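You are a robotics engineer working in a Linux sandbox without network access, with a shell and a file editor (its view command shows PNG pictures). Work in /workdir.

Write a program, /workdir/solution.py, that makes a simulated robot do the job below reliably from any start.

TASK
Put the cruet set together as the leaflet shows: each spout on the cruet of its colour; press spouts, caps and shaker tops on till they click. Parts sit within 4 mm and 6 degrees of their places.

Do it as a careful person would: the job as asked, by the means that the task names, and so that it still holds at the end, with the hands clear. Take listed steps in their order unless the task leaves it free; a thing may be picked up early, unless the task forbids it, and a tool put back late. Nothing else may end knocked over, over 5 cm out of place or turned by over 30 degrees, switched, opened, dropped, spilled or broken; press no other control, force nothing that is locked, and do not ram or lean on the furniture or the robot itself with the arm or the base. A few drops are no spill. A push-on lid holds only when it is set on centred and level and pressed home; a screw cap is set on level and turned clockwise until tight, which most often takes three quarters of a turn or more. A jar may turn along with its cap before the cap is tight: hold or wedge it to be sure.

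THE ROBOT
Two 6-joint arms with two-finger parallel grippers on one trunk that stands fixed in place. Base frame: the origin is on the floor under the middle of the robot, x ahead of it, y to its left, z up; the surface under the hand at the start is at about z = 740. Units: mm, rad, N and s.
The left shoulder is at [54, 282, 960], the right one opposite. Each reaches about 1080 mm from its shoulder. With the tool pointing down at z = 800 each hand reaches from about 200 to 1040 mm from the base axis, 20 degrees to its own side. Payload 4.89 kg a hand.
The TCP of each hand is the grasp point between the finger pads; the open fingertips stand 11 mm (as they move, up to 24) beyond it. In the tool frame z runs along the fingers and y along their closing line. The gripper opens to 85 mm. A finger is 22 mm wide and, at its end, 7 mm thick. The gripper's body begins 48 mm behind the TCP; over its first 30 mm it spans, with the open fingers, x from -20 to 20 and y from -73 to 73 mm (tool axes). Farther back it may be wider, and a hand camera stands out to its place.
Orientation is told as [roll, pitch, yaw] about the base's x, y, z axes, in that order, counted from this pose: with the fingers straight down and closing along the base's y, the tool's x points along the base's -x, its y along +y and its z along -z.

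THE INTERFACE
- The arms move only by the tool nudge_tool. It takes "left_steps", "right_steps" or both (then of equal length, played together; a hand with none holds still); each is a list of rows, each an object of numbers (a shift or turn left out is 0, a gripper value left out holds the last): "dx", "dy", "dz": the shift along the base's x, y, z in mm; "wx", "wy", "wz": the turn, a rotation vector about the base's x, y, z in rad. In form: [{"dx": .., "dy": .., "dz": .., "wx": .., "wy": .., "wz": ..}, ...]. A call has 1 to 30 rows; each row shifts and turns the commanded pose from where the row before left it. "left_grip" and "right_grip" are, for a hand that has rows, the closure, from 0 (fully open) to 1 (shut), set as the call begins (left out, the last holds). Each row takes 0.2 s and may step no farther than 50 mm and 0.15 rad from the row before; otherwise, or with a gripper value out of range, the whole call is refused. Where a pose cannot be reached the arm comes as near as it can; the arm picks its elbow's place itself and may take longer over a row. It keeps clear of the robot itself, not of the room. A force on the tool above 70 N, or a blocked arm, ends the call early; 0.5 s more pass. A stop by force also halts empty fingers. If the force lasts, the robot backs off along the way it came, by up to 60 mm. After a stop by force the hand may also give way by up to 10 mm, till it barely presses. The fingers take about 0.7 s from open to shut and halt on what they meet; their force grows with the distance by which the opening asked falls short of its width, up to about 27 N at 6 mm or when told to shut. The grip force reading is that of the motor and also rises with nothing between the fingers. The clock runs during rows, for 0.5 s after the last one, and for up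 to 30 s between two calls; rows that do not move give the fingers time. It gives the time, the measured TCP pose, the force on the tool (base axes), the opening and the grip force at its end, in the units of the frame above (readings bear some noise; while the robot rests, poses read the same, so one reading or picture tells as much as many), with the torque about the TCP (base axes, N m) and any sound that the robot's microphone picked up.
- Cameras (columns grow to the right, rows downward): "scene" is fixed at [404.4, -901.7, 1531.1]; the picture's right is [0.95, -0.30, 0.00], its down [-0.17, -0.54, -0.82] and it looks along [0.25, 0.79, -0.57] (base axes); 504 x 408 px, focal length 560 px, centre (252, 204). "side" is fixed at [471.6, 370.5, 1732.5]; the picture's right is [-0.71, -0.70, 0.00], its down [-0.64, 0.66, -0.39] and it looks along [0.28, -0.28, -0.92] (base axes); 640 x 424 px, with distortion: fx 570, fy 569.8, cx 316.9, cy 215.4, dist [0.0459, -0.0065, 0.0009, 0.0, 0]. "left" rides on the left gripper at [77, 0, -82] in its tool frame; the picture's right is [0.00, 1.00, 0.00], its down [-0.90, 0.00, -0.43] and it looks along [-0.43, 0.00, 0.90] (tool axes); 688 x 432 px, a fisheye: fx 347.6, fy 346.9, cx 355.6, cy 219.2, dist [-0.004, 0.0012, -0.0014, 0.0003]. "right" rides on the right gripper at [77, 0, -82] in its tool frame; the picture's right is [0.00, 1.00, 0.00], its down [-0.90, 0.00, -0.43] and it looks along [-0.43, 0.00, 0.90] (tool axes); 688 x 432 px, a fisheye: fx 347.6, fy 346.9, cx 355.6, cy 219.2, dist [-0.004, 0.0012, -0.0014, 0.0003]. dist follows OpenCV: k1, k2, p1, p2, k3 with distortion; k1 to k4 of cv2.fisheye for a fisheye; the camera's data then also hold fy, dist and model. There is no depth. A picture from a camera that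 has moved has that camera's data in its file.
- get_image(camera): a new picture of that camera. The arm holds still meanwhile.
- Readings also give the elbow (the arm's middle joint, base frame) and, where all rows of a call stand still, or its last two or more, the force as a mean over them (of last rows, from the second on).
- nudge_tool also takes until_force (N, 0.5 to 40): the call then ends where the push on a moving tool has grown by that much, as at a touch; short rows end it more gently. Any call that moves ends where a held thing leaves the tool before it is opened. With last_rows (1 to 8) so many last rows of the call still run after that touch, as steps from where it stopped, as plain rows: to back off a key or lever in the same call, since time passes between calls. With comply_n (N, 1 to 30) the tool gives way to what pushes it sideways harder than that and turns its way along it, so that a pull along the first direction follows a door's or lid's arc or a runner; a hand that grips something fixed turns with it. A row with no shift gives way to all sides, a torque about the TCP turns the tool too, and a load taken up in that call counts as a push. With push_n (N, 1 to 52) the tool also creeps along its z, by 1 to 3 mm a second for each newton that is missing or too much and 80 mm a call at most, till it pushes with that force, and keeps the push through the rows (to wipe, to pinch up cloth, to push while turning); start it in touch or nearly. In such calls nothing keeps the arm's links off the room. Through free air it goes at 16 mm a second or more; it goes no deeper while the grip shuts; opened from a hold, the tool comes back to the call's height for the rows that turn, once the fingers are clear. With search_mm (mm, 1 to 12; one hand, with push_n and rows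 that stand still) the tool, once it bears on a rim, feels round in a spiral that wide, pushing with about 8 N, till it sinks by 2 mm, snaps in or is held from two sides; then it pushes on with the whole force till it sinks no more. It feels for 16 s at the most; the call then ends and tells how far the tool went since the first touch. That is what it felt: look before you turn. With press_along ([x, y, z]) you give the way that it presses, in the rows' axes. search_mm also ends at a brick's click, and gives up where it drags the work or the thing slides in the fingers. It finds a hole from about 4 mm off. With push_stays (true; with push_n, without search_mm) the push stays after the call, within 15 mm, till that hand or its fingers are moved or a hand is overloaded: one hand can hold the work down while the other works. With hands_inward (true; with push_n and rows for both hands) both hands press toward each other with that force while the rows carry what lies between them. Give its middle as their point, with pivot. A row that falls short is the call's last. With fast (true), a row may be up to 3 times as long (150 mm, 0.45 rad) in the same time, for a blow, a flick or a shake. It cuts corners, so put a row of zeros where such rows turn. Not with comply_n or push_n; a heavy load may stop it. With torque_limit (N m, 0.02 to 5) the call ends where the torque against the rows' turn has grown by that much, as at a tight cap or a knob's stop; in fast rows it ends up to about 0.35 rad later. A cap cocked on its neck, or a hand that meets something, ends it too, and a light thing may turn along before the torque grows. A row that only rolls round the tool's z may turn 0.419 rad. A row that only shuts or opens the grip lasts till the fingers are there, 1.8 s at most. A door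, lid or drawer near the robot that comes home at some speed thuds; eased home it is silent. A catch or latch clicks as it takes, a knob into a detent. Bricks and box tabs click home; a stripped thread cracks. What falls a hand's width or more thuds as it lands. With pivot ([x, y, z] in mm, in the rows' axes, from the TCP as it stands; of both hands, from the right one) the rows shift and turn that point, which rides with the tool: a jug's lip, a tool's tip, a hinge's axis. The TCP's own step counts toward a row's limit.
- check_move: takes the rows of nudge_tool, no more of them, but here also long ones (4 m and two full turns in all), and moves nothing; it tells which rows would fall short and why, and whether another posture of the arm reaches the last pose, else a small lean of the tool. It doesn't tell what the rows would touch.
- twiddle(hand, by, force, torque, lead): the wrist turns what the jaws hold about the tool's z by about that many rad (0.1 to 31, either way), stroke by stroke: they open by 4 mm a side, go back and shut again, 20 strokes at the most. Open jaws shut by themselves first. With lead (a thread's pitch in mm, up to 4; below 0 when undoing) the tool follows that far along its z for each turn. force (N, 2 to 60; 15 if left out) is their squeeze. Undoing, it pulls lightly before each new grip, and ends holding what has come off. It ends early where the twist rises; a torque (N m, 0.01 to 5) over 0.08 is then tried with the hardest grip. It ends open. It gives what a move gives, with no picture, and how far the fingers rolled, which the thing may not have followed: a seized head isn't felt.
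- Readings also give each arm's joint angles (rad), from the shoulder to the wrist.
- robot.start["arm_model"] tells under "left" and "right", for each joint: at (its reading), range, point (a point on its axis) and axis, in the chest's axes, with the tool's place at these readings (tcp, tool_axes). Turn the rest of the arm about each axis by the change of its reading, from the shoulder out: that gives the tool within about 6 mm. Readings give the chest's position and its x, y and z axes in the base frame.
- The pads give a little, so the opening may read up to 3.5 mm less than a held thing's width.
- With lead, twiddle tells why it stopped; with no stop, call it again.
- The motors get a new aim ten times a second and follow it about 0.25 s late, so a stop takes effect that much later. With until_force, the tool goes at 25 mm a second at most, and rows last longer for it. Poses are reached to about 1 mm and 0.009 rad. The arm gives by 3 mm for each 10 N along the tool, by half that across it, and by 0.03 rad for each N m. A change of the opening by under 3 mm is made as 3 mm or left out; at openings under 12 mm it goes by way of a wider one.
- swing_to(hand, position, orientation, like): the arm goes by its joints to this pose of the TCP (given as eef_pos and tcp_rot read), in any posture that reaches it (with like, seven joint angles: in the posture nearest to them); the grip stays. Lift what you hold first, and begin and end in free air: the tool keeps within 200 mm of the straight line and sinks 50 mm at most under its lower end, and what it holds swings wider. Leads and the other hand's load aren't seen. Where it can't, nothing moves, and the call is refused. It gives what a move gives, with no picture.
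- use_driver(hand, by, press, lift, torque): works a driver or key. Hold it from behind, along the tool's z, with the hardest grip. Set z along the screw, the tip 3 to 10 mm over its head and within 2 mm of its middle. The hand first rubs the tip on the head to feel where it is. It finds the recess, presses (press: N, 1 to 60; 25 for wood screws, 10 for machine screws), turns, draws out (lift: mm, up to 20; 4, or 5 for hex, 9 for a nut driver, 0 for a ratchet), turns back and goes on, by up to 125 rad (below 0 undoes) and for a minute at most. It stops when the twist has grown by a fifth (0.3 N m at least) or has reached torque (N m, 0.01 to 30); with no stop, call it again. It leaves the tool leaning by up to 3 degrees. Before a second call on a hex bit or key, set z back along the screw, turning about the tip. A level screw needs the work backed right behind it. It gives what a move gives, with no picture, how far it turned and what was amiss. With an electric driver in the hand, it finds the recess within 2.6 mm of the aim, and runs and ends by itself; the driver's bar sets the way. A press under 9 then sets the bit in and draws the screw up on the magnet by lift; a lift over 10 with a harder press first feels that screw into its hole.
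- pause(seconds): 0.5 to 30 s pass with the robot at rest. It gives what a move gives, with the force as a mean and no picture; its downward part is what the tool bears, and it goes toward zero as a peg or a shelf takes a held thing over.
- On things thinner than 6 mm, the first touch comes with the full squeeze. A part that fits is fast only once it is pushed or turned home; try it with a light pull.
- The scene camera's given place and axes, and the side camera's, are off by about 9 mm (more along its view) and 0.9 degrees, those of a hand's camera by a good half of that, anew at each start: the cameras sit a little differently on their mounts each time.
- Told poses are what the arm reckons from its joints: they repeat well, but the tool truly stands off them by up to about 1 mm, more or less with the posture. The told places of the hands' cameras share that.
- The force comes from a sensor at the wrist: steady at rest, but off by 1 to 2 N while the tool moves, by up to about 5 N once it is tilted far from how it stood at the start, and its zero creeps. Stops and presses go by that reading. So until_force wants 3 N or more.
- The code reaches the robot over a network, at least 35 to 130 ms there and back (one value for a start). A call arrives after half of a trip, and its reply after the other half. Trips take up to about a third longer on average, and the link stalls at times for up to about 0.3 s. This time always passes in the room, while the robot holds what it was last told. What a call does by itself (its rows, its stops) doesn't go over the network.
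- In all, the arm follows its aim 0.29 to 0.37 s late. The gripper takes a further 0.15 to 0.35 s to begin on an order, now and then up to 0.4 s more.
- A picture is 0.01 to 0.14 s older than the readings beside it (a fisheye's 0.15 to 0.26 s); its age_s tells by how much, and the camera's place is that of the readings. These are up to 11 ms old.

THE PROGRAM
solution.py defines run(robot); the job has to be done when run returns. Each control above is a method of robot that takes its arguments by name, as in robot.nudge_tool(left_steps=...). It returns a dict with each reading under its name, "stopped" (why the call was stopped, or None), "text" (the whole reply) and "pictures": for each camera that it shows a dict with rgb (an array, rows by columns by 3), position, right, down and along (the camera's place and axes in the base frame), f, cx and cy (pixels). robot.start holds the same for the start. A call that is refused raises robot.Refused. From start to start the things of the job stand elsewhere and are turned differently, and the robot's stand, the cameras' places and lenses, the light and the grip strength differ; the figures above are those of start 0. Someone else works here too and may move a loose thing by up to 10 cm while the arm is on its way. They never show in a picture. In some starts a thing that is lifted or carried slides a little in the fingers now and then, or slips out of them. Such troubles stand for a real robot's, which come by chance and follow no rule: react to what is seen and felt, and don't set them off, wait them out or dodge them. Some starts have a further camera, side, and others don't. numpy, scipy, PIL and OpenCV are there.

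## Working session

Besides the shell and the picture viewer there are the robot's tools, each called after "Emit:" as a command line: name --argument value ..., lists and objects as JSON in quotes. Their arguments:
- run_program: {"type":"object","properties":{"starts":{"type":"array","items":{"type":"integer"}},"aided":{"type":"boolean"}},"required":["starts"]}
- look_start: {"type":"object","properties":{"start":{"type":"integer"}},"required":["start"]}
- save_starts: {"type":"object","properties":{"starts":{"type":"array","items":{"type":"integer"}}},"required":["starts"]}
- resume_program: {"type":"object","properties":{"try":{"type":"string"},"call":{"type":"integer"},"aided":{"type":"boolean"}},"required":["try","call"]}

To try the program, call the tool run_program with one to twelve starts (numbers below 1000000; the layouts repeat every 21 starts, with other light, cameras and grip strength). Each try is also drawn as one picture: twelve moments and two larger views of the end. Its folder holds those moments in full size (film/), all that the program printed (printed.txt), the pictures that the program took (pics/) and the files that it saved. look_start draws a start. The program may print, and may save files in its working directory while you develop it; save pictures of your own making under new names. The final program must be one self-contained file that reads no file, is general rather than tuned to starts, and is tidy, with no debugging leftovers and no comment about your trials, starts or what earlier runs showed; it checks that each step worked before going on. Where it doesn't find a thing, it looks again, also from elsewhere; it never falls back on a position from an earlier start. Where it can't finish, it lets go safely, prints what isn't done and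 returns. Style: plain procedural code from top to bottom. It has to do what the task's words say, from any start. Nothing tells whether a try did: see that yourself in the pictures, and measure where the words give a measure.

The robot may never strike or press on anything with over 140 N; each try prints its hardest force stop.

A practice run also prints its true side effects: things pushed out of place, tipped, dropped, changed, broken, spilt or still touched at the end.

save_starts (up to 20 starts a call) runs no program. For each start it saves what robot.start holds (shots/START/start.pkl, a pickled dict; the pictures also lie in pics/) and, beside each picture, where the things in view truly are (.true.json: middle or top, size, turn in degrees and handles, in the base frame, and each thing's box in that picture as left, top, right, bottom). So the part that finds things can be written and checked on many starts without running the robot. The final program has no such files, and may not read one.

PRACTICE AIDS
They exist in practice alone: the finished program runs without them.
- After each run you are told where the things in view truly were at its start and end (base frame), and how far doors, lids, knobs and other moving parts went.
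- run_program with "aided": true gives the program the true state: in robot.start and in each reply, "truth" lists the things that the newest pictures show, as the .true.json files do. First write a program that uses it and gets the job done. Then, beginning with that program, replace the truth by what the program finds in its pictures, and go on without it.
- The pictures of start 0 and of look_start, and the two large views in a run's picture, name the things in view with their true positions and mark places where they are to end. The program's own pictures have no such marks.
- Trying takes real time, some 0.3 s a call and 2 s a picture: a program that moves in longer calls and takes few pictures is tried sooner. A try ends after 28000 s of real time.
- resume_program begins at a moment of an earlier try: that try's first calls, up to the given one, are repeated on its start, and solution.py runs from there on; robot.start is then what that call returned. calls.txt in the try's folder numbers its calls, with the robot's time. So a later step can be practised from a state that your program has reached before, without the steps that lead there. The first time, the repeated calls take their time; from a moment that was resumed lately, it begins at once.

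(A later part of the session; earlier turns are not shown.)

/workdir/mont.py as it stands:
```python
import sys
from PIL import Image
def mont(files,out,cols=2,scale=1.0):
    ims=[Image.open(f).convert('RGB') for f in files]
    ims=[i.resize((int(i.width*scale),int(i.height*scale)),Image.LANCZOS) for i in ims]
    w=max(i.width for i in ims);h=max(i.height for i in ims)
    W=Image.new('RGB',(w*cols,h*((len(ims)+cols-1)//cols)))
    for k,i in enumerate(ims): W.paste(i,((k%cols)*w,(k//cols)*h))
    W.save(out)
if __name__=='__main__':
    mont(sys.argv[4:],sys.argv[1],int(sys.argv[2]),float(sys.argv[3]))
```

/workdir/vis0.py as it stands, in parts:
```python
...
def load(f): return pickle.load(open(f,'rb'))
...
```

```bash
cd /workdir; sed -e 's/ T=\[[^]]*\]//' -e 's/np.float64//g' runs/007_start0/log.txt | grep -v VIEW | awk 'NR>12' | cut -c1-260 | head -150
```

```text
  #18 t=39.3 n=10 d=[-62.2  50.3   0. ]  p=[796.5,408.9,772.1] F=[0.9,-0.3,0.0] w=3.6 
  #19 t=40.5 n=1 d=[0. 0. 0.] {'left_grip': 0.7652582159624413} p=[796.5,408.9,772.1] F=[0.2,-0.3,0.2] w=20.1 
  #20 t=41.8 n=3 d=[  0.   0. 100.]  p=[796.8,409.0,872.0] F=[-0.3,0.0,-0.6] w=20.1 
 plan ((782.0297712795326), 3.141592653589793, 1.5707963267948966)
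PICK short ((751.00880668221), (0.8555835757852237), (0.034534342731884604))
  #22 t=43.4 n=1 d=[0. 0. 0.] {'left_grip': 0.7417840375586855} p=[796.8,408.9,871.9] F=[-0.1,0.4,-0.6] w=22.8 
  #23 t=46.0 n=10 d=[115.1 -93.3 -44.3]  p=[912.4,315.9,827.2] F=[-0.4,0.2,0.3] w=22.8 
short [911.07 315.81 744.  ] yaw -128.64 tilt 0.0 score 0.40 n 136
 free z short [911.13 315.89 743.07] yaw -128.65 tilt 0.0 score 0.40 n 134
  #25 t=48.7 n=6 d=[ -1.    0.2 -37.9] {'until_force': 8} p=[911.2,316.2,788.9] F=[-0.1,0.4,0.6] w=22.8 
  #26 t=50.2 n=1 d=[0. 0. 0.] {'left_grip': 1.0} p=[911.2,316.2,789.0] F=[-0.2,0.5,0.5] w=6.0 
  #27 t=51.3 n=2 d=[0. 0. 0.]  p=[911.2,316.2,789.0] F=[-0.4,0.5,0.6] w=6.0 
  #28 t=53.4 n=7 d=[ 0.  0. 20.]  p=[910.9,316.1,809.1] F=[-0.4,-0.2,-0.6] w=6.0 
  inhand [ 0.39  0.   45.  ] -> [ 0.1   0.16 44.86] [ 0.02 -0.49 -0.04] score 0.42 n 87
PUT ((668.8008928766884), (1.1486675828409685), (-0.2319745705527518))
  #30 t=56.9 n=14 d=[-138.1 -202.    47.5]  p=[773.3,113.5,857.3] F=[0.0,-0.3,0.2] w=6.0 
  inhand [ 0.39  0.   45.  ] -> [-0.36  0.17 45.04] [ 0.04 -0.23 -0.11] score 0.51 n 90
  target stand [794.93  96.55 740.8 ] yaw 142.52 tilt 0.0 score 0.53 n 565 [ 0.09 -0.05  0.  ]
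  goal [772.78 113.54 797.82]
  #32 t=58.9 n=6 d=[ -0.3  -0.2 -21.2]  p=[773.3,113.8,835.8] F=[-0.4,-0.4,0.0] w=6.0 
  #33 t=62.5 n=14 d=[  0.   0. -40.] {'until_force': 4} p=[773.2,113.3,796.9] F=[0.3,-0.2,1.0] w=6.0 stopped in row 14: TOUCH
  left -0.9174680680822576
  #34 t=64.2 n=1 d=[0. 0. 0.] {'left_grip': 0.823943661971831} p=[773.2,113.3,797.0] F=[0.3,0.0,0.4] w=14.7 
  #35 t=66.3 n=7 d=[ 0.  0. 45.]  p=[772.5,113.6,841.6] F=[-0.4,0.2,-0.4] w=14.7 
  RESULT short [772.71 113.58 752.8 ] yaw -127.48 tilt 0.0 score 0.00 n 0 [28. -0. 12.]
   TRUTH short divider [772.0, 113.0, 769.0] -127.0 tilt 0
   TRUTH short divider [954.0, 281.0, 761.0] -129.0 tilt 0
   TRUTH long divider [997.0, 246.0, 761.0] -129.0 tilt 0
 plan ((782.802654113127), 0, 1.5707963267948966)
PICK short ((772.3592338963132), (-2.20746826636609), (-0.05360282373193456))
  #37 t=67.5 n=1 d=[0. 0. 0.] {'left_grip': 0.7417840375586855} p=[772.5,113.6,841.6] F=[-0.4,0.3,-0.3] w=21.9 
  #39 t=75.4 n=33 d=[178.6 163.5 -12.7]  p=[952.0,277.4,828.9] F=[0.1,0.6,0.0] w=21.9 
short [953.97 280.64 744.  ] yaw -128.86 tilt 0.0 score 0.46 n 129
 free z short [953.96 280.64 743.98] yaw -128.86 tilt 0.0 score 0.46 n 129
  #41 t=78.1 n=6 d=[ -0.8  -0.3 -37.9] {'until_force': 8} p=[951.7,277.4,791.1] F=[0.0,0.6,0.2] w=21.9 
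  #42 t=79.6 n=1 d=[0. 0. 0.] {'left_grip': 1.0} p=[951.7,277.4,791.1] F=[0.3,0.7,0.2] w=6.0 
  #43 t=80.7 n=2 d=[0. 0. 0.]  p=[951.7,277.4,791.1] F=[0.0,0.5,0.2] w=6.0 
  #44 t=82.8 n=7 d=[ 0.  0. 20.]  p=[951.7,277.0,810.9] F=[-0.2,0.0,-0.8] w=6.0 
  inhand [-5.53  0.   46.94] -> [-5.91  0.13 46.87] [ 0.02 -0.15 -0.04] score 0.51 n 83
PUT ((712.3133983747057), (-1.9109982952509932), (-0.3201853385492671))
  #46 t=86.3 n=14 d=[-136.6 -200.5   47.9]  p=[814.6,76.3,858.6] F=[-0.5,0.1,0.0] w=6.0 
  inhand [-5.53  0.   46.94] -> [-5.39  0.05 46.33] [-0.   -0.31  0.02] score 0.40 n 70
  target stand [794.9   96.39 740.8 ] yaw 142.54 tilt 0.0 score 0.55 n 396 [ 0.06 -0.21  0.  ]
  goal [813.54  77.18 799.59]
  #48 t=88.3 n=6 d=[ -1.1   0.8 -21.2]  p=[813.5,77.4,837.8] F=[-0.5,-0.1,0.6] w=6.0 
  #49 t=89.7 n=14 d=[  0.   0. -40.] {'until_force': 4} p=[813.7,77.3,833.0] F=[-0.6,-0.5,1.6] w=6.0 stopped in row 4: TOUCH
  left 33.40980782917188
  #50 t=94.7 n=5 d=[0. 0. 0.] {'push_n': 10,'search_mm': 3,'press_along': [0,0,-1]} p=[814.2,76.1,798.9] F=[-0.8,0.1,1.8] w=6.0 the left tool went since the first touch: [0.4,-1.0,-34.1] | stopped in row 5: it sank and bears again,or is held from two sides; th
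  left -0.6901921708281407
  #51 t=96.0 n=1 d=[0. 0. 0.] {'left_grip': 0.823943661971831} p=[814.2,76.0,798.9] F=[-0.6,-0.1,0.4] w=14.7 
  #52 t=98.0 n=7 d=[ 0.  0. 45.]  p=[814.2,76.1,843.1] F=[-0.3,0.4,-0.4] w=14.7 
  RESULT short [817.12  79.36 752.8 ] yaw -127.46 tilt 0.0 score 0.00 n 0 [-28.   0.  12.]
   TRUTH short divider [772.0, 113.0, 769.0] -127.0 tilt 0
   TRUTH short divider [816.0, 79.0, 769.0] -128.0 tilt 0
   TRUTH long divider [997.0, 246.0, 761.0] -129.0 tilt 0
 plan ((801.6050306154606), 0, 0)
PICK long ((782.09772463003), (-2.1190377690743167), (-0.18870215383082198))
  #54 t=99.4 n=1 d=[0. 0. 0.] {'left_grip': 0.7417840375586855} p=[814.2,76.1,843.1] F=[-0.6,0.2,-0.3] w=21.9 
  #55 t=102.5 n=12 d=[156.9 137.6 -13.9]  p=[971.6,214.2,829.7] F=[-0.7,0.3,-0.2] w=21.9 
long [996.64 245.93 744.  ] yaw -128.84 tilt 0.0 score 0.46 n 174
 free z long [996.31 245.5  742.58] yaw -128.87 tilt 0.0 score 0.45 n 174
  #57 t=105.2 n=7 d=[ -0.8  -0.5 -38. ] {'until_force': 8} p=[970.3,213.0,791.2] F=[-0.4,-0.4,0.1] w=21.9 
  #58 t=106.4 n=1 d=[0. 0. 0.] {'left_grip': 1.0} p=[970.3,213.0,791.2] F=[-0.3,-0.3,0.3] w=6.0 
  #59 t=107.5 n=2 d=[0. 0. 0.]  p=[970.3,213.0,791.2] F=[-0.6,0.0,0.3] w=6.0 
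  #60 t=109.6 n=7 d=[ 0.  0. 20.]  p=[970.4,213.3,811.4] F=[-0.6,0.0,-1.0] w=6.0 
  inhand [14.31  0.   61.65] -> [14.59 -0.17 61.16] [ 0.05 -0.1  -0.13] score 0.46 n 128
PUT ((546.1236624123376), (2.690138500918388), (-0.149355464002552))
  #63 t=120.2 n=46 d=[-209.   -91.2   47.5]  p=[761.7,121.7,858.4] F=[0.3,-1.4,-0.7] w=6.0 
  inhand [14.31  0.   61.65] -> [14.52 -0.19 61.08] [-0.01  0.07 -0.01] score 0.35 n 128
  target stand [794.92  96.58 740.8 ] yaw 142.48 tilt 0.0 score 0.50 n 392 [ 0.08 -0.02  0.  ]
  goal [761.49 122.12 799.74]
  #65 t=122.2 n=6 d=[ -0.    0.1 -21. ]  p=[761.8,122.0,837.5] F=[-0.2,-0.8,-1.1] w=6.0 
  #66 t=125.3 n=14 d=[  0.   0. -40.] {'until_force': 4} p=[762.0,122.0,807.7] F=[-0.2,-0.3,-0.6] w=6.0 stopped in row 13: TOUCH
  left 7.95887091548957
  #67 t=142.6 n=5 d=[0. 0. 0.] {'push_n': 10,'search_mm': 3,'press_along': [0,0,-1]} p=[755.3,124.3,806.6] F=[4.2,-7.0,5.6] w=6.0 the left tool went since the first touch: [-6.7,2.1,-0.9]
  left 6.858870915489547
  #68 t=144.3 n=1 d=[0. 0. 0.] {'left_grip': 0.823943661971831} p=[755.2,124.2,806.9] F=[0.1,-1.4,-0.6] w=14.7 
  #69 t=146.3 n=7 d=[ 0.  0. 45.]  p=[754.3,126.4,847.2] F=[0.0,-1.1,-1.4] w=14.7 
  RESULT long [794.92  96.58 752.8 ] yaw 142.48 tilt 0.0 score 0.00 n 0 [ 0.  0. 12.]
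   TRUTH short divider [767.0, 114.0, 769.0] -127.0 tilt 0
   TRUTH short divider [812.0, 81.0, 769.0] -127.0 tilt 0
   TRUTH long divider [790.0, 98.0, 769.0] 143.0 tilt 0
 plan ((781.2130175562852), (1.5707963267948966), (1.5707963267948966))
PICK bottle ((677.6347110687861), (-0.09476481568114146), (-0.7080866402362502))
  #71 t=147.7 n=1 d=[0. 0. 0.] {'left_grip': 0.460093896713615} p=[754.4,126.4,847.2] F=[0.2,-1.2,-1.7] w=45.9 
  #73 t=155.6 n=33 d=[-198.9 -306.1   30.5]  p=[554.9,-178.3,877.8] F=[-0.4,0.4,0.2] w=45.9 
bottle [ 557.18 -181.6   744.  ] yaw -135.82 tilt 0.0 score 0.31 n 226
 free z bottle [ 557.57 -181.98  742.83] yaw -135.83 tilt 0.0 score 0.32 n 226
  #75 t=158.6 n=7 d=[  1.6  -1.7 -45. ] {'until_force': 8} p=[556.4,-179.9,833.1] F=[-0.1,-0.3,0.5] w=45.9 
  #76 t=160.7 n=1 d=[0. 0. 0.] {'left_grip': 1.0} p=[556.5,-180.2,833.3] F=[-1.3,0.1,3.0] w=33.6 
  #77 t=161.8 n=2 d=[0. 0. 0.]  p=[556.5,-180.2,833.2] F=[-1.1,-0.1,2.8] w=33.6 
  #78 t=163.9 n=7 d=[ 0.  0. 20.]  p=[556.0,-179.6,852.7] F=[-0.1,0.0,-2.3] w=33.6 
  inhand [-0.67  0.   89.21] -> [-1.37  0.28 88.47] [ 0.02 -0.15  0.01] score 0.34 n 175
PUT ((695.7107372741715), (-0.37464011553598636), (-0.27946319897069305))
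  #80 t=167.8 n=16 d=[220.6 255.6  47.3]  p=[776.8,75.3,900.2] F=[-0.1,0.0,-1.3] w=33.6 
  inhand [-0.67  0.   89.21] -> [-0.2   0.05 87.57] [-0.01  0.15  0.  ] score 0.31 n 175
  target stand [794.24  95.05 740.8 ] yaw 143.27 tilt 0.0 score 0.33 n 381 [-0.6  -1.55  0.  ]
  goal [777.13  72.85 841.19]
  #82 t=169.8 n=6 d=[  0.1  -2.1 -21.5]  p=[777.4,72.9,878.7] F=[-0.7,0.5,-1.3] w=33.6 
  #83 t=171.0 n=14 d=[  0.   0. -40.] {'until_force': 4} p=[777.7,72.9,875.6] F=[-0.3,-0.2,-1.7] w=33.6 stopped in row 3: TOUCH
  left 34.41113792317492
  #84 t=188.3 n=5 d=[0. 0. 0.] {'push_n': 10,'search_mm': 3,'press_along': [0,0,-1]} p=[768.5,74.8,869.8] F=[-1.3,2.5,6.4] w=33.6 the left tool went since the first touch: [-8.5,2.1,-5.0]
  left 28.61113792317485
  #85 t=190.2 n=1 d=[0. 0. 0.] {'left_grip': 0.5070422535211268} p=[768.3,75.0,870.1] F=[0.1,-0.2,-0.1] w=42.0 
  #86 t=192.3 n=7 d=[ 0.  0. 45.]  p=[768.0,73.5,909.8] F=[-1.0,0.0,-0.6] w=42.0 
  RESULT bottle [776.68  73.55 754.64] yaw -126.73 tilt 0.0 score 0.10 n 195 [ 1.22 27.73 13.84]
   TRUTH square pepper shaker [762.0, 82.0, 806.0] -127.0 tilt 56
 plan ((781.1503665024219), (2.356194490192345), (1.5707963267948966))
PICK bottle ((618.4072495203325), (0.6281964726811543), (-0.6675229798727449))
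  #88 t=193.7 n=1 d=[0. 0. 0.] {'left_grip': 0.460093896713615} p=[768.0,73.5,909.8] F=[-0.7,-0.1,-0.7] w=45.9 
  #89 t=196.5 n=11 d=[-162.2 -200.2  -30.2]  p=[605.9,-126.6,880.1] F=[0.0,-0.3,-0.6] w=45.9 
bottle [ 613.91 -125.58  744.  ] yaw -135.35 tilt 0.0 score 0.35 n 249
 free z bottle [ 614.1  -125.6   743.77] yaw -135.28 tilt 0.0 score 0.35 n 249
  #91 t=199.5 n=7 d=[  1.    0.6 -45. ] {'until_force': 8} p=[607.5,-126.1,834.6] F=[-0.6,-0.3,0.0] w=45.9 
  #92 t=201.6 n=1 d=[0. 0. 0.] {'left_grip': 1.0} p=[607.4,-126.1,834.8] F=[-0.4,-0.4,0.3] w=33.6 
  #93 t=202.7 n=2 d=[0. 0. 0.]  p=[607.4,-126.1,834.8] F=[-0.2,-0.5,0.0] w=33.6 
  #94 t=204.8 n=7 d=[ 0.  0. 20.]  p=[607.3,-125.9,854.7] F=[-0.3,-0.3,-2.7] w=33.6 
  inhand [20.44  0.   88.71] -> [19.45  0.21 88.69] [ 0.03 -0.53 -0.  ] score 0.32 n 214
PUT ((640.3433699049701), (0.3670042716596568), (-0.2512727880063708))
  #96 t=208.5 n=15 d=[198.1 243.6  46.8]  p=[805.2,117.8,901.7] F=[-0.8,-0.3,-2.0] w=33.6 
  inhand [20.44  0.   88.71] -> [19.55  0.21 88.76] [ 0.03 -0.41  0.  ] score 0.34 n 214
  target stand [793.45  95.57 740.8 ] yaw 143.39 tilt 0.0 score 0.31 n 371 [-1.38 -1.03  0.  ]
  goal [803.12 116.9  843.48]
  #98 t=210.5 n=6 d=[ -2.1  -1.  -20.8]  p=[803.2,116.7,881.2] F=[-0.6,0.0,-2.2] w=33.6 
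  #99 t=214.1 n=14 d=[  0.   0. -40.] {'until_force': 4} p=[802.5,117.4,843.3] F=[-1.3,0.6,-0.4] w=33.6 stopped in row 14: TOUCH
  left -0.17805589598003735
  #100 t=215.4 n=1 d=[0. 0. 0.] {'left_grip': 0.5070422535211268} p=[803.4,117.1,843.1] F=[-0.4,-0.5,-0.4] w=42.0 
  #101 t=217.5 n=7 d=[ 0.  0. 45.]  p=[803.0,116.9,887.7] F=[-0.1,-0.3,-1.3] w=42.0 
  RESULT bottle [807.55 118.33 753.43] yaw -126.61 tilt 0.0 score 0.33 n 188 [  2.26 -26.68  12.63]
   TRUTH square salt shaker [808.0, 118.0, 796.0] -127.0 tilt 0
 plan ((782.0900422204095), (0.0), (1.5707963267948966))
PICK bottle ((752.8738560413859), (-1.76027449527089), (-0.6216478656875488))
  #103 t=218.8 n=1 d=[0. 0. 0.] {'left_grip': 0.460093896713615} p=[803.1,116.9,887.7] F=[-0.4,-0.3,-1.2] w=45.9 
  #104 t=224.7 n=26 d=[ -81.7 -249.    -5.5]  p=[720.8,-133.2,882.4] F=[-0.5,0.2,0.2] w=45.9 
bottle [ 726.31 -127.05  744.  ] yaw -136.08 tilt 0.0 score 0.46 n 219
 free z bottle [ 726.06 -127.11  742.64] yaw -136.43 tilt 0.0 score 0.47 n 219
  #106 t=227.7 n=7 d=[  0.4   0.5 -45.9] {'until_force': 8} p=[721.5,-132.4,836.3] F=[-0.4,0.4,0.0] w=45.9 
  #107 t=229.0 n=1 d=[0. 0. 0.] {'left_grip': 1.0} p=[721.5,-132.4,836.5] F=[0.0,0.6,0.7] w=33.6 
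  #108 t=230.1 n=2 d=[0. 0. 0.]  p=[721.6,-132.4,836.5] F=[-0.3,0.4,0.4] w=33.6 
  #109 t=232.2 n=7 d=[ 0.  0. 20.]  p=[721.1,-132.8,856.2] F=[-1.0,0.4,-2.2] w=33.6 
  inhand [-20.73   0.    90.43] -> [-20.14  -0.07  90.51] [-0.04  0.33 -0.01] score 0.40 n 176
PUT ((737.6550080340762), (-1.8426957386728935), (-0.3937949636768646))
  #111 t=235.5 n=13 d=[ 96.8 167.   47.9]  p=[818.2,34.4,904.4] F=[-0.4,0.5,-1.4] w=33.6 
  inhand [-20.73   0.    90.43] -> [-20.47  -0.36  91.61] [ 0.01  0.48 -0.03] score 0.40 n 178
  target stand [793.85  95.27 740.8 ] yaw 143.28 tilt 0.0 score 0.27 n 395 [-0.98 -1.32  0.  ]
  goal [817.82  33.45 845.84]
  #113 t=237.5 n=6 d=[ -0.3  -1.2 -20.5]  p=[818.0,33.4,883.8] F=[-0.6,0.3,-1.4] w=33.6 
  #114 t=238.9 n=14 d=[  0.   0. -40.] {'until_force': 4} p=[818.0,33.4,878.3] F=[-1.0,0.2,1.3] w=33.6 stopped in row 4: TOUCH
  left 32.461512945364916
  #115 t=248.3 n=5 d=[0. 0. 0.] {'push_n': 10,'search_mm': 3,'press_along': [0,0,-1]} p=[814.6,33.7,844.4] F=[-1.5,1.0,0.4] w=33.6 the left tool went since the first touch: [-3.2,0.4,-34.2] | stopped in row 5: it sank and bears again,or is held from two sides;
```

```bash
cd /workdir; sed -e 's/ T=\[[^]]*\]//' -e 's/np.float64//g' runs/007_start0/log.txt | grep -v VIEW | awk 'NR>162' | grep -v -e "d=\[0. 0. 0.\]  p" -e plan -e PUT -e "free z" -e "'left_grip': 0\.[4-7]" | cut -c1-330; nproc; tail -5 runs/007_start0/calls.txt
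```

```text
  left -1.4384870546350612
  #117 t=251.7 n=7 d=[ 0.  0. 45.]  p=[814.8,34.0,888.8] F=[-0.6,0.4,-0.6] w=41.7 
  RESULT bottle [818.45  39.65 751.22] yaw -126.72 tilt 0.0 score 0.44 n 197 [-52.98  29.87  10.42]
   TRUTH brown soy cruet [819.0, 40.0, 796.0] -127.0 tilt 0
PICK bottle ((755.4274819279415), (0.6060641876597811), (-0.6235174801797245))
  #120 t=258.3 n=23 d=[-145.7 -216.8   -8.8]  p=[669.1,-182.7,880.6] F=[-0.4,-0.1,0.9] w=45.6 
bottle [ 669.41 -182.88  744.  ] yaw -135.78 tilt 0.0 score 0.31 n 243
  #122 t=261.4 n=8 d=[  0.4   0.  -46.1] {'until_force': 8} p=[669.5,-182.7,834.0] F=[-0.8,0.2,0.5] w=45.6 
  #123 t=263.4 n=1 d=[0. 0. 0.] {'left_grip': 1.0} p=[669.5,-182.7,834.2] F=[-0.5,0.0,0.8] w=33.6 
  #125 t=266.6 n=7 d=[ 0.  0. 20.]  p=[669.4,-182.5,853.9] F=[-0.4,0.3,-2.5] w=33.6 
  inhand [-0.27  0.   90.2 ] -> [-0.76  0.03 89.94] [-0.02 -0.26 -0.01] score 0.25 n 192
  #127 t=270.4 n=15 d=[ 63.7 291.1  47.8]  p=[733.7,111.6,914.6] F=[-4.8,5.9,25.4] w=33.6 
  inhand [-0.27  0.   90.2 ] -> [ 1.01 -0.25 90.18] [-0.01  0.28 -0.  ] score 0.18 n 193
  target stand [793.38  95.43 740.8 ] yaw 143.16 tilt 0.0 score 0.33 n 511 [-1.46 -1.17  0.  ]
  goal [732.12 106.77 842.99]
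  #129 t=272.1 n=7 d=[ -1.2  -2.9 -26.1]  p=[732.0,109.9,912.4] F=[-3.6,1.4,3.7] w=33.6 stops so far: 1,the hardest at 75 N | stopped in row 6: the force on the tool passed its limit at 75 N (the readings are from after the stop); the commanded pose is now the measured one
  #130 t=273.3 n=14 d=[  0.   0. -40.] {'until_force': 4} p=[732.4,110.4,912.4] F=[-3.2,0.5,1.9] w=33.6 stops so far: 1,the hardest at 75 N | stopped in row 3: TOUCH
  left 69.41331409455427
  #131 t=291.4 n=5 d=[0. 0. 0.] {'push_n': 10,'search_mm': 3,'press_along': [0,0,-1]} p=[726.4,113.5,903.5] F=[-1.3,1.1,6.9] w=33.6 the left tool went since the first touch: [-6.0,3.1,-8.6] | stops so far: 1,the hardest at 75 N
  left 60.51331409455429
  #133 t=295.6 n=7 d=[ 0.  0. 45.]  p=[726.5,113.3,945.2] F=[-0.6,-0.1,-0.3] w=41.7 stops so far: 1,the hardest at 75 N
  RESULT bottle [728.48 107.01 750.87] yaw -126.84 tilt 0.0 score 0.12 n 207 [58.89 29.64 10.07]
   TRUTH blue vinegar cruet [673.0, 175.0, 777.0] -112.0 tilt 129
PICK top ((680.749499911622), (-0.19914530374816403), (0.042065671068674426))
  #136 t=300.2 n=13 d=[ 117.5  205.5 -139.1]  p=[844.1,318.0,806.2] F=[-0.4,0.1,0.1] w=45.6 stops so far: 1,the hardest at 75 N
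top [843.3  319.39 744.  ] yaw -129.00 tilt 0.0 score 0.39 n 140
  #138 t=302.9 n=6 d=[ -0.7   0.9 -38.7] {'until_force': 8} p=[843.8,319.4,766.9] F=[-0.7,-0.6,0.6] w=45.6 stops so far: 1,the hardest at 75 N
  #139 t=304.8 n=1 d=[0. 0. 0.] {'left_grip': 1.0} p=[843.6,318.6,767.7] F=[-0.4,0.3,1.4] w=35.7 stops so far: 1,the hardest at 75 N
  #141 t=308.0 n=7 d=[ 0.  0. 20.]  p=[843.6,319.0,787.2] F=[-0.3,0.0,-0.5] w=35.7 stops so far: 1,the hardest at 75 N
  inhand [ 0.37  0.   23.7 ] -> [ 0.48  0.19 23.5 ] [ 0.   -0.22  0.  ] score 0.42 n 99
  #143 t=312.8 n=20 d=[ -66.7 -245.3  101.5]  p=[776.9,73.4,888.7] F=[-0.3,0.0,0.4] w=35.7 stops so far: 1,the hardest at 75 N
  inhand [ 0.37  0.   23.7 ] -> [ 0.59 -0.04 23.31] [ 0.01 -0.12 -0.  ] score 0.41 n 96
  target bottle [777.26  73.22 752.8 ] yaw -126.62 tilt 0.0 score 0.07 n 195 [ 0.58 -0.34  0.  ]
  goal [777.29  73.7  852.3 ]
  #145 t=314.8 n=6 d=[  0.5  -0.  -20.9]  p=[777.8,73.2,867.5] F=[-0.1,-0.2,0.5] w=35.7 stops so far: 1,the hardest at 75 N
  #146 t=316.1 n=7 d=[  0.   0. -18.] {'until_force': 4} p=[778.4,72.9,865.6] F=[-0.7,-0.2,0.6] w=35.7 stops so far: 1,the hardest at 75 N | stopped in row 4: TOUCH
  left 13.296627475141804
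  #148 t=318.8 n=10 d=[  0.   0. -18.] {'until_force': 25} p=[780.3,72.4,861.0] F=[0.3,0.5,22.7] w=35.7 stops so far: 1,the hardest at 75 N
  left 8.696627475141781
  #150 t=323.0 n=7 d=[ 0.  0. 45.]  p=[778.0,73.6,892.2] F=[-0.5,0.1,-0.3] w=44.7 stops so far: 1,the hardest at 75 N
  RESULT top [777.46  75.89 831.06] yaw -36.62 tilt 0.0 score 0.18 n 140 [-2.26 -1.43 78.26]
PICK top ((720.2851095956116), (-1.7575662527826175), (0.021528747599621728))
  #154 t=331.7 n=32 d=[115.  301.1 -82.1]  p=[892.1,374.6,810.5] F=[-0.5,0.1,0.8] w=44.7 stops so far: 1,the hardest at 75 N
top [892.87 381.2  744.  ] yaw -129.00 tilt 0.0 score 0.37 n 134
  #156 t=334.5 n=7 d=[ -1.    0.  -39.6] {'until_force': 8} p=[891.0,374.7,771.0] F=[-0.4,0.4,0.8] w=44.7 stops so far: 1,the hardest at 75 N
  #157 t=336.6 n=1 d=[0. 0. 0.] {'left_grip': 1.0} p=[891.4,375.3,771.2] F=[-0.9,0.4,0.6] w=35.7 stops so far: 1,the hardest at 75 N
  #159 t=339.7 n=7 d=[ 0.  0. 20.]  p=[890.9,375.4,790.6] F=[-0.8,0.3,-0.5] w=35.7 stops so far: 1,the hardest at 75 N
  inhand [-2.26  0.   27.78] -> [-2.68  0.09 27.89] [0.   0.17 0.  ] score 0.36 n 105
  #161 t=344.5 n=20 d=[ -77.9 -257.2  102.3]  p=[813.4,117.7,893.1] F=[-0.6,-0.2,0.9] w=35.7 stops so far: 1,the hardest at 75 N
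  inhand [-2.26  0.   27.78] -> [-2.94  0.04 27.74] [ 0.01 -0.45  0.  ] score 0.35 n 105
  target bottle [807.82 118.23 752.8 ] yaw -126.87 tilt 0.0 score 0.47 n 111 [ 0.26 -0.1   0.  ]
  goal [813.5  117.53 856.09]
  #163 t=346.5 n=6 d=[ -0.   -0.1 -21. ]  p=[813.2,117.6,871.7] F=[-0.9,-0.2,1.1] w=35.7 stops so far: 1,the hardest at 75 N
  #164 t=348.1 n=7 d=[  0.   0. -18.] {'until_force': 4} p=[813.8,118.0,864.7] F=[-0.4,0.3,0.6] w=35.7 stops so far: 1,the hardest at 75 N | stopped in row 5: TOUCH
  left 8.61405358421905
  #166 t=350.8 n=10 d=[  0.   0. -18.] {'until_force': 25} p=[813.9,117.5,854.0] F=[-0.3,-0.6,13.4] w=35.7 stops so far: 1,the hardest at 75 N
  left -2.0859464157809953
  #168 t=354.8 n=7 d=[ 0.  0. 45.]  p=[813.1,118.0,891.9] F=[-0.9,-0.1,0.6] w=44.7 stops so far: 1,the hardest at 75 N
  RESULT top [808.58 118.16 828.51] yaw -36.87 tilt 0.0 score 0.35 n 135 [-0.41  0.65 75.71]
PICK spout ((531.2405459117114), (0.7138026514138127), (-0.661442773853983))
  #171 t=359.4 n=15 d=[-339.5 -190.   -67.7]  p=[474.1,-72.2,824.2] F=[-0.3,-0.4,0.1] w=44.7 stops so far: 1,the hardest at 75 N
spout [475.28 -72.66 744.  ] yaw -27.00 tilt 0.0 score 0.35 n 129
  #173 t=362.9 n=9 d=[  1.2  -0.6 -55.5] {'until_force': 8} p=[474.6,-72.8,768.7] F=[-0.4,-0.1,0.3] w=44.7 stops so far: 1,the hardest at 75 N
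  #174 t=365.0 n=1 d=[0. 0. 0.] {'left_grip': 1.0} p=[474.6,-72.8,768.7] F=[-0.3,-0.2,0.5] w=35.7 stops so far: 1,the hardest at 75 N
  #176 t=368.1 n=7 d=[ 0.  0. 20.]  p=[475.7,-73.3,788.5] F=[-0.4,0.0,-0.9] w=35.7 stops so far: 1,the hardest at 75 N
  inhand [-0.64  0.   24.7 ] -> [-1.35  0.03 25.39] [-0.01 -0.36 -0.  ] score 0.33 n 103
  #178 t=372.7 n=19 d=[342.9 111.9 101.9]  p=[818.4,38.6,890.6] F=[-0.3,-0.1,0.2] w=35.7 stops so far: 1,the hardest at 75 N
  inhand [-0.64  0.   24.7 ] -> [-0.84  0.05 24.77] [-0.   -0.18 -0.  ] score 0.27 n 101
  target bottle [818.18  40.06 752.8 ] yaw -126.84 tilt 0.0 score 0.15 n 197 [-0.27  0.41  0.  ]
  goal [818.12  39.32 853.53]
  #180 t=374.6 n=6 d=[ -0.3   0.5 -21. ]  p=[818.6,39.5,869.7] F=[-0.4,-0.4,0.4] w=35.7 stops so far: 1,the hardest at 75 N
  #181 t=376.0 n=7 d=[  0.   0. -18.] {'until_force': 4} p=[818.3,39.7,865.8] F=[-0.3,-0.3,1.1] w=35.7 stops so far: 1,the hardest at 75 N | stopped in row 4: TOUCH
  left 12.2666973986818
  #183 t=378.7 n=10 d=[  0.   0. -18.] {'until_force': 25} p=[818.7,39.4,860.3] F=[-4.3,1.9,23.1] w=35.7 stops so far: 1,the hardest at 75 N
  left 6.766697398681799
  #185 t=382.9 n=7 d=[ 0.  0. 45.]  p=[818.2,39.5,892.3] F=[-0.1,0.2,-0.3] w=45.6 stops so far: 1,the hardest at 75 N
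  RESULT spout [815.49  40.84 828.52] yaw 53.16 tilt 0.0 score 0.06 n 115 [ 0.99 -2.62 75.72]
   TRUTH brown soy cruet [820.0, 40.0, 797.0] -127.0 tilt 4
   TRUTH brown cruet spout [822.0, 38.0, 847.0] 60.0 tilt 4
PICK spout ((496.6072261293084), (0.18400156091115052), (-0.4716504167550779))
  #188 t=388.8 n=21 d=[-222.8  -27.7  -66.3]  p=[594.4,12.0,825.9] F=[-0.2,-0.1,-0.6] w=45.3 stops so far: 1,the hardest at 75 N
spout [603.    10.34 744.  ] yaw -136.00 tilt 0.0 score 0.33 n 128
  #190 t=392.2 n=8 d=[  1.4   0.3 -55.3] {'until_force': 8} p=[595.7,12.7,770.8] F=[-0.3,-0.2,-0.1] w=45.3 stops so far: 1,the hardest at 75 N
  #191 t=394.1 n=1 d=[0. 0. 0.] {'left_grip': 1.0} p=[595.7,12.7,770.8] F=[0.1,-0.2,-0.1] w=35.7 stops so far: 1,the hardest at 75 N
  #193 t=397.2 n=7 d=[ 0.  0. 20.]  p=[596.1,12.4,790.8] F=[-0.1,-0.4,-1.4] w=35.7 stops so far: 1,the hardest at 75 N
  inhand [ 0.65  0.   27.87] -> [ 0.29  0.09 27.73] [-0.01 -0.1   0.  ] score 0.26 n 103
  #195 t=402.2 n=21 d=[131.3  87.2 101.8]  p=[727.9,99.6,892.7] F=[-0.3,0.3,0.8] w=34.5 stops so far: 1,the hardest at 75 N
  inhand [ 0.65  0.   27.87] -> [ 0.37  0.11 26.94] [0.  0.1 0. ] score 0.27 n 98
  target bottle [728.95 106.59 752.8 ] yaw -126.55 tilt 0.0 score 0.05 n 239 [ 0.48 -0.42  0.  ]
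  goal [728.14  99.02 855.13]
  #197 t=404.2 n=6 d=[  0.4  -0.5 -21.5]  p=[727.9,98.8,871.3] F=[-0.4,0.2,1.0] w=34.5 stops so far: 1,the hardest at 75 N
  #198 t=406.3 n=7 d=[  0.   0. -18.] {'until_force': 4} p=[727.8,98.7,853.3] F=[-0.9,0.3,2.4] w=34.5 stops so far: 1,the hardest at 75 N
  left -1.8284271546525588
  #200 t=408.7 n=10 d=[  0.   0. -18.] {'until_force': 25} p=[727.6,98.6,853.0] F=[-1.1,1.0,2.9] w=34.5 stops so far: 1,the hardest at 75 N | stopped in row 9: TOUCH
  left -2.1284271546525133
  #202 t=412.0 n=7 d=[ 0.  0. 45.]  p=[727.7,98.6,896.4] F=[-0.6,0.6,0.1] w=44.7 stops so far: 1,the hardest at 75 N
  RESULT spout [728.43 108.08 829.  ] yaw -36.55 tilt 0.0 score 0.03 n 107 [-0.88 -1.31 76.2 ]
   TRUTH blue vinegar cruet [673.0, 175.0, 777.0] -112.0 tilt 129
   TRUTH blue cruet spout [709.0, 112.0, 790.0] 94.0 tilt 91
PICK cap ((646.7490007984554), (-0.25838420010555335), (0.10130456742606371))
  #205 t=418.3 n=21 d=[ 86.9 263.4 -87.9]  p=[815.1,362.3,808.9] F=[-0.5,-0.2,0.6] w=27.6 stops so far: 1,the hardest at 75 N
cap [812.24 363.47 744.  ] yaw -129.00 tilt 0.0 score 0.37 n 62
  #207 t=421.0 n=6 d=[ -2.5   1.4 -39.3] {'until_force': 8} p=[812.2,363.4,769.4] F=[-0.3,0.0,0.8] w=27.6 stops so far: 1,the hardest at 75 N
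  #208 t=422.3 n=1 d=[0. 0. 0.] {'left_grip': 1.0} p=[812.2,363.4,769.5] F=[0.0,-0.3,0.8] w=15.9 stops so far: 1,the hardest at 75 N
  #210 t=425.4 n=7 d=[ 0.  0. 20.]  p=[812.2,363.4,789.2] F=[-0.3,0.2,-0.6] w=15.9 stops so far: 1,the hardest at 75 N
  inhand [ 0.02  0.   25.5 ] -> [-0.14  0.06 25.59] [ 0.    0.07 -0.  ] score 0.10 n 37
  #212 t=430.2 n=20 d=[   3.3 -322.6  121.4]  p=[816.2,40.7,909.9] F=[0.0,-0.1,0.1] w=15.9 stops so far: 1,the hardest at 75 N
  inhand [ 0.02  0.   25.5 ] -> [ 0.25  0.05 25.36] [-0.    0.66  0.  ] score 0.34 n 36
  target spout [815.38  41.16 828.52] yaw 53.16 tilt 0.0 score 0.04 n 121 [-0.12  0.33  0.  ]
  goal [815.34  41.03 873.95]
  #214 t=432.2 n=6 d=[ -0.4   0.3 -20.6]  p=[815.9,40.7,889.7] F=[-0.3,0.1,0.1] w=15.9 stops so far: 1,the hardest at 75 N
  #215 t=433.3 n=7 d=[  0.   0. -18.] {'until_force': 4} p=[816.0,41.0,888.1] F=[-0.1,0.1,1.5] w=15.9 stops so far: 1,the hardest at 75 N | stopped in row 3: TOUCH
  left 14.14526327733438
  #217 t=435.9 n=10 d=[  0.   0. -18.] {'until_force': 20} p=[816.4,41.2,886.0] F=[-0.9,0.1,2.2] w=15.9 heard: snap | stops so far: 1,the hardest at 75 N | stopped in row 10: TOUCH
  left 12.045263277334357
  #219 t=439.1 n=7 d=[ 0.  0. 45.]  p=[815.6,41.2,930.0] F=[-0.3,0.1,-0.6] w=25.2 stops so far: 1,the hardest at 75 N
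  RESULT cap [813.75  42.55 847.97] yaw 143.16 tilt 0.0 score 0.05 n 57 [ 0.13  2.13 19.45]
   TRUTH white spout cap [874.0, 441.0, 752.0] -129.0 tilt 0
   TRUTH white spout cap [843.0, 402.0, 752.0] -129.0 tilt 0
   TRUTH white spout cap [810.0, 64.0, 824.0] -147.0 tilt 165
PICK cap ((761.2942373456524), (-0.2645862367450009), (0.119269005229717))
  #222 t=445.1 n=19 d=[  37.   358.5 -119. ]  p=[852.3,400.1,810.0] F=[-0.6,0.2,0.8] w=27.9 stops so far: 1,the hardest at 75 N
cap [843.4  402.28 744.  ] yaw -129.00 tilt 0.0 score 0.44 n 60
  #224 t=447.9 n=6 d=[ -2.2   1.3 -38.9] {'until_force': 8} p=[850.1,401.5,771.7] F=[-0.6,-0.1,1.1] w=27.9 stops so far: 1,the hardest at 75 N
  #225 t=449.1 n=1 d=[0. 0. 0.] {'left_grip': 1.0} p=[850.1,401.5,771.7] F=[-0.4,0.3,1.0] w=15.9 stops so far: 1,the hardest at 75 N
  #227 t=452.3 n=7 d=[ 0.  0. 20.]  p=[849.7,401.2,791.1] F=[-0.4,0.0,0.6] w=15.9 stops so far: 1,the hardest at 75 N
  inhand [-1.79  0.   28.46] -> [-1.92  0.03 28.39] [0.   0.58 0.  ] score 0.20 n 41
  #230 t=460.1 n=32 d=[-128.4 -292.3  122. ]  p=[722.3,108.6,912.1] F=[-0.1,-0.2,-0.6] w=15.9 stops so far: 1,the hardest at 75 N
  inhand [-1.79  0.   28.46] -> [-1.92  0.05 28.35] [0.   0.18 0.  ] score 0.22 n 41
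  target spout [728.34 108.7  829.  ] yaw -36.55 tilt 0.0 score -0.03 n 68 [-0.08  0.62  0.  ]
  goal [721.77 109.48 876.68]
  #232 t=462.1 n=6 d=[ -0.2   0.7 -20.4]  p=[722.6,109.6,892.1] F=[-0.5,-0.8,-0.2] w=15.9 stops so far: 1,the hardest at 75 N
  #233 t=464.2 n=7 d=[  0.   0. -18.] {'until_force': 4} p=[722.8,109.5,874.0] F=[0.1,-0.4,-0.4] w=15.9 stops so far: 1,the hardest at 75 N
  left -2.6829686513466413
  #235 t=466.9 n=10 d=[  0.   0. -18.] {'until_force': 20} p=[722.5,109.3,856.0] F=[-0.2,-0.2,0.0] w=15.9 stops so far: 1,the hardest at 75 N
  left -20.68296865134664
  #237 t=470.3 n=7 d=[ 0.  0. 45.]  p=[722.4,109.6,901.0] F=[-0.4,0.0,-1.3] w=25.2 stops so far: 1,the hardest at 75 N
  RESULT cap [730.63 108.54 848.63] yaw 53.45 tilt 0.0 score 0.11 n 57 [ 1.93  1.24 19.63]
   TRUTH white spout cap [874.0, 441.0, 752.0] -129.0 tilt 0
   TRUTH white spout cap [726.0, 132.0, 792.0] 74.0 tilt 78
   TRUTH white spout cap [810.0, 64.0, 824.0] -147.0 tilt 165
2
234 464.2 s get_image
235 466.9 s nudge_tool
236 468.2 s nudge_tool
237 470.3 s nudge_tool
238 470.3 s get_image
```

```bash
cd /workdir
grep -n VIEW runs/007_start0/log.txt | sed -n 30,60p | tr '\n' ' '; D=runs/007_start0; python3 mont.py v/a.png 2 1 $D/v026.png $D/v027.png $D/v043.png $D/v044.png $D/v045.png $D/v048.png
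```

```text
185:  #112 VIEW 30 196:  #118 VIEW 31 203:  #121 VIEW 32 210:  #126 VIEW 33 214:  #128 VIEW 34 225:  #134 VIEW 35 232:  #137 VIEW 36 239:  #142 VIEW 37 243:  #144 VIEW 38 250:  #147 VIEW 39 255:  #151 VIEW 40 261:  #155 VIEW 41 268:  #160 VIEW 42 272:  #162 VIEW 43 279:  #165 VIEW 44 284:  #169 VIEW 45 290:  #172 VIEW 46 297:  #177 VIEW 47 301:  #179 VIEW 48 308:  #182 VIEW 49 313:  #186 VIEW 50 321:  #189 VIEW 51 328:  #194 VIEW 52 332:  #196 VIEW 53 339:  #199 VIEW 54 344:  #203 VIEW 55 352:  #206 VIEW 56 359:  #211 VIEW 57 363:  #213 VIEW 58 370:  #216 VIEW 59 375:  #220 VIEW 60 
```

View /workdir/v/a.png

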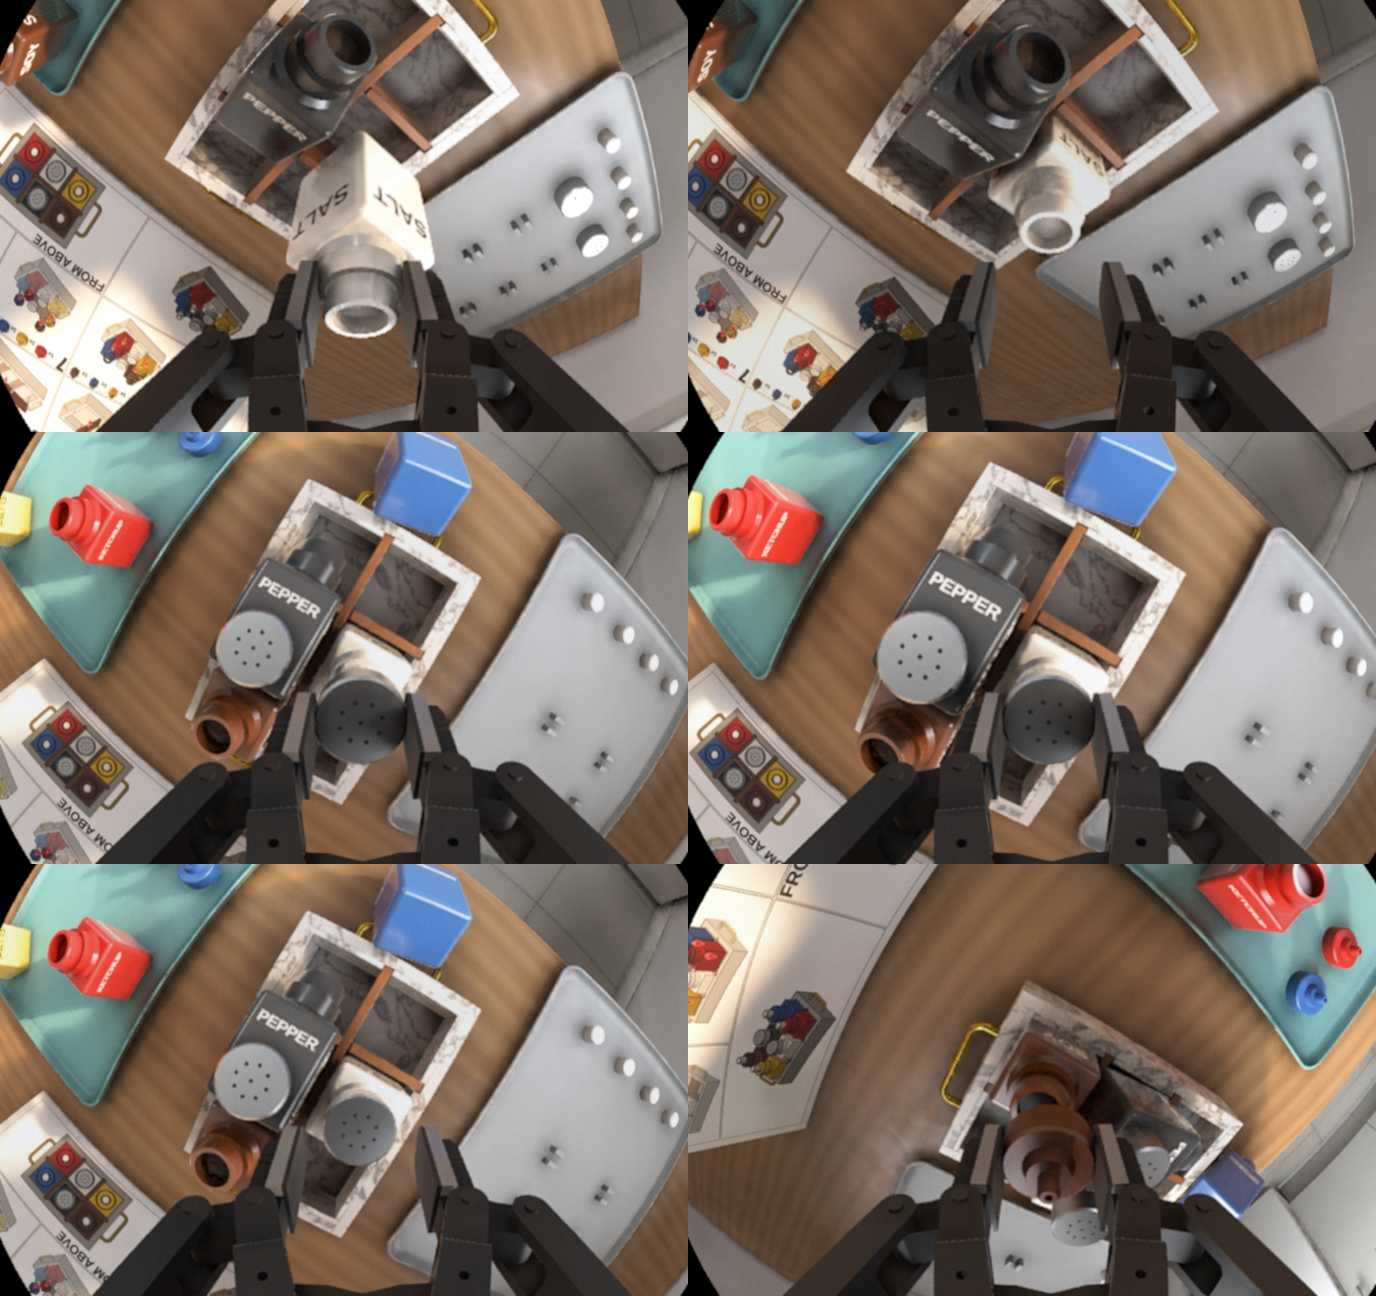

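```bash
cd /workdir; cat > /tmp/t.py <<'E'
import sys; sys.path.insert(0,'/workdir')
from dev import *
for k in range(20):
    s=pickle.load(open(f'/workdir/shots/{k}/start.pkl','rb'))
    T={}
    for f in glob.glob(f'/workdir/shots/{k}/pics/*.true.json'):
        for t in json.load(open(f))['things']: T[t['name']]=t
    c=s['pictures']['scene']; p=np.array(c['position']); a=np.array(c['along']); aim=p+a*(760-p[2])/a[2]
    st=np.array(T['marble cruet stand']['centre'])
    print(k,aim[:2].round(),(aim-st)[:2].round(),list(s['pictures']),s['left_eef_pos'],s['left_tcp_rot'],s['right_eef_pos'])
E
python3 /tmp/t.py
```

```text
0 [742. 170.] [-52.  74.] ['scene', 'right', 'left', 'side'] [672.3, 259.7, 1067.6] [0.0, -0.002, 0.0] [560.8, -193.6, 1058.1]
1 [463. 509.] [ 20. -65.] ['scene', 'right', 'left', 'side'] [206.1, 925.8, 1064.7] [0.0, 0.0, 0.0] [469.1, 68.2, 1092.4]
2 [681.   2.] [-32. -12.] ['scene', 'right', 'left', 'side'] [597.5, 109.7, 1037.2] [0.0, 0.0, 0.0] [485.7, -380.2, 1094.8]
3 [331. 549.] [-117.   29.] ['scene', 'right', 'left', 'side'] [206.5, 925.1, 1043.6] [0.0, 0.0, 0.002] [554.7, 81.8, 1024.6]
4 [491. 505.] [61. -9.] ['scene', 'right', 'left', 'side'] [207.3, 917.6, 992.7] [-0.002, 0.0, 0.0] [558.7, 37.0, 1038.4]
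5 [760. 135.] [-79. -37.] ['scene', 'right', 'left', 'side'] [622.9, 376.2, 1014.9] [0.0, 0.0, -0.002] [615.1, -147.4, 996.4]
6 [833.   2.] [-30. -16.] ['scene', 'right', 'left', 'side'] [661.4, 230.2, 1058.7] [0.0, 0.0, -0.001] [629.7, -422.8, 1033.4]
7 [810. 104.] [  5. -32.] ['scene', 'right', 'left', 'side'] [619.5, 292.7, 1093.8] [0.0, 0.0, -0.002] [630.3, -176.1, 1031.0]
8 [713.  95.] [-87.  37.] ['scene', 'right', 'left', 'side'] [667.4, 247.0, 1022.1] [0.0, 0.0, 0.0] [661.7, -356.9, 1038.3]
9 [667.   9.] [-157.   29.] ['scene', 'right', 'left', 'side'] [415.2, 570.7, 1152.7] [0.0, -0.002, 0.002] [654.4, -396.8, 1095.1]
10 [677.   8.] [-56. -65.] ['scene', 'right', 'left', 'side'] [542.0, 253.7, 1080.3] [0.002, -0.002, 0.0] [541.7, -336.2, 1060.9]
11 [774. 113.] [ -4. -62.] ['scene', 'right', 'left', 'side'] [610.7, 324.7, 991.1] [0.0, 0.0, 0.0] [541.2, -144.7, 1046.4]
12 [785.  32.] [ 21. -64.] ['scene', 'right', 'left', 'side'] [728.2, 319.0, 990.4] [0.0, 0.0, 0.0] [603.3, -253.9, 1029.2]
13 [359. 543.] [-189.   34.] ['scene', 'right', 'left', 'side'] [207.8, 912.9, 1015.6] [0.0, 0.0, 0.0] [472.7, 41.5, 1099.9]
14 [465. 471.] [-21. -92.] ['scene', 'right', 'left', 'side'] [206.3, 925.4, 1044.4] [0.0, 0.0, 0.0] [470.6, 63.6, 1002.4]
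15 [664.  20.] [-123.   87.] ['scene', 'right', 'left', 'side'] [431.5, 542.5, 1024.0] [0.0, 0.0, 0.0] [469.0, -383.8, 1042.7]
16 [698.  93.] [-58.  21.] ['scene', 'right', 'left', 'side'] [522.5, 203.0, 1093.9] [0.0, 0.0, 0.0] [520.1, -209.4, 1025.5]
17 [821.  33.] [-11.   2.] ['scene', 'right', 'left', 'side'] [618.0, 228.8, 993.2] [0.0, 0.0, 0.0] [510.8, -229.8, 1042.6]
18 [732.  39.] [-29. -59.] ['scene', 'right', 'left', 'side'] [598.7, 206.2, 1035.7] [-0.002, -0.002, 0.0] [644.7, -293.8, 1045.7]
19 [737.  34.] [-48. -88.] ['scene', 'right', 'left', 'side'] [639.3, 300.6, 1055.0] [0.0, 0.002, 0.0] [680.9, -308.2, 1024.3]
```

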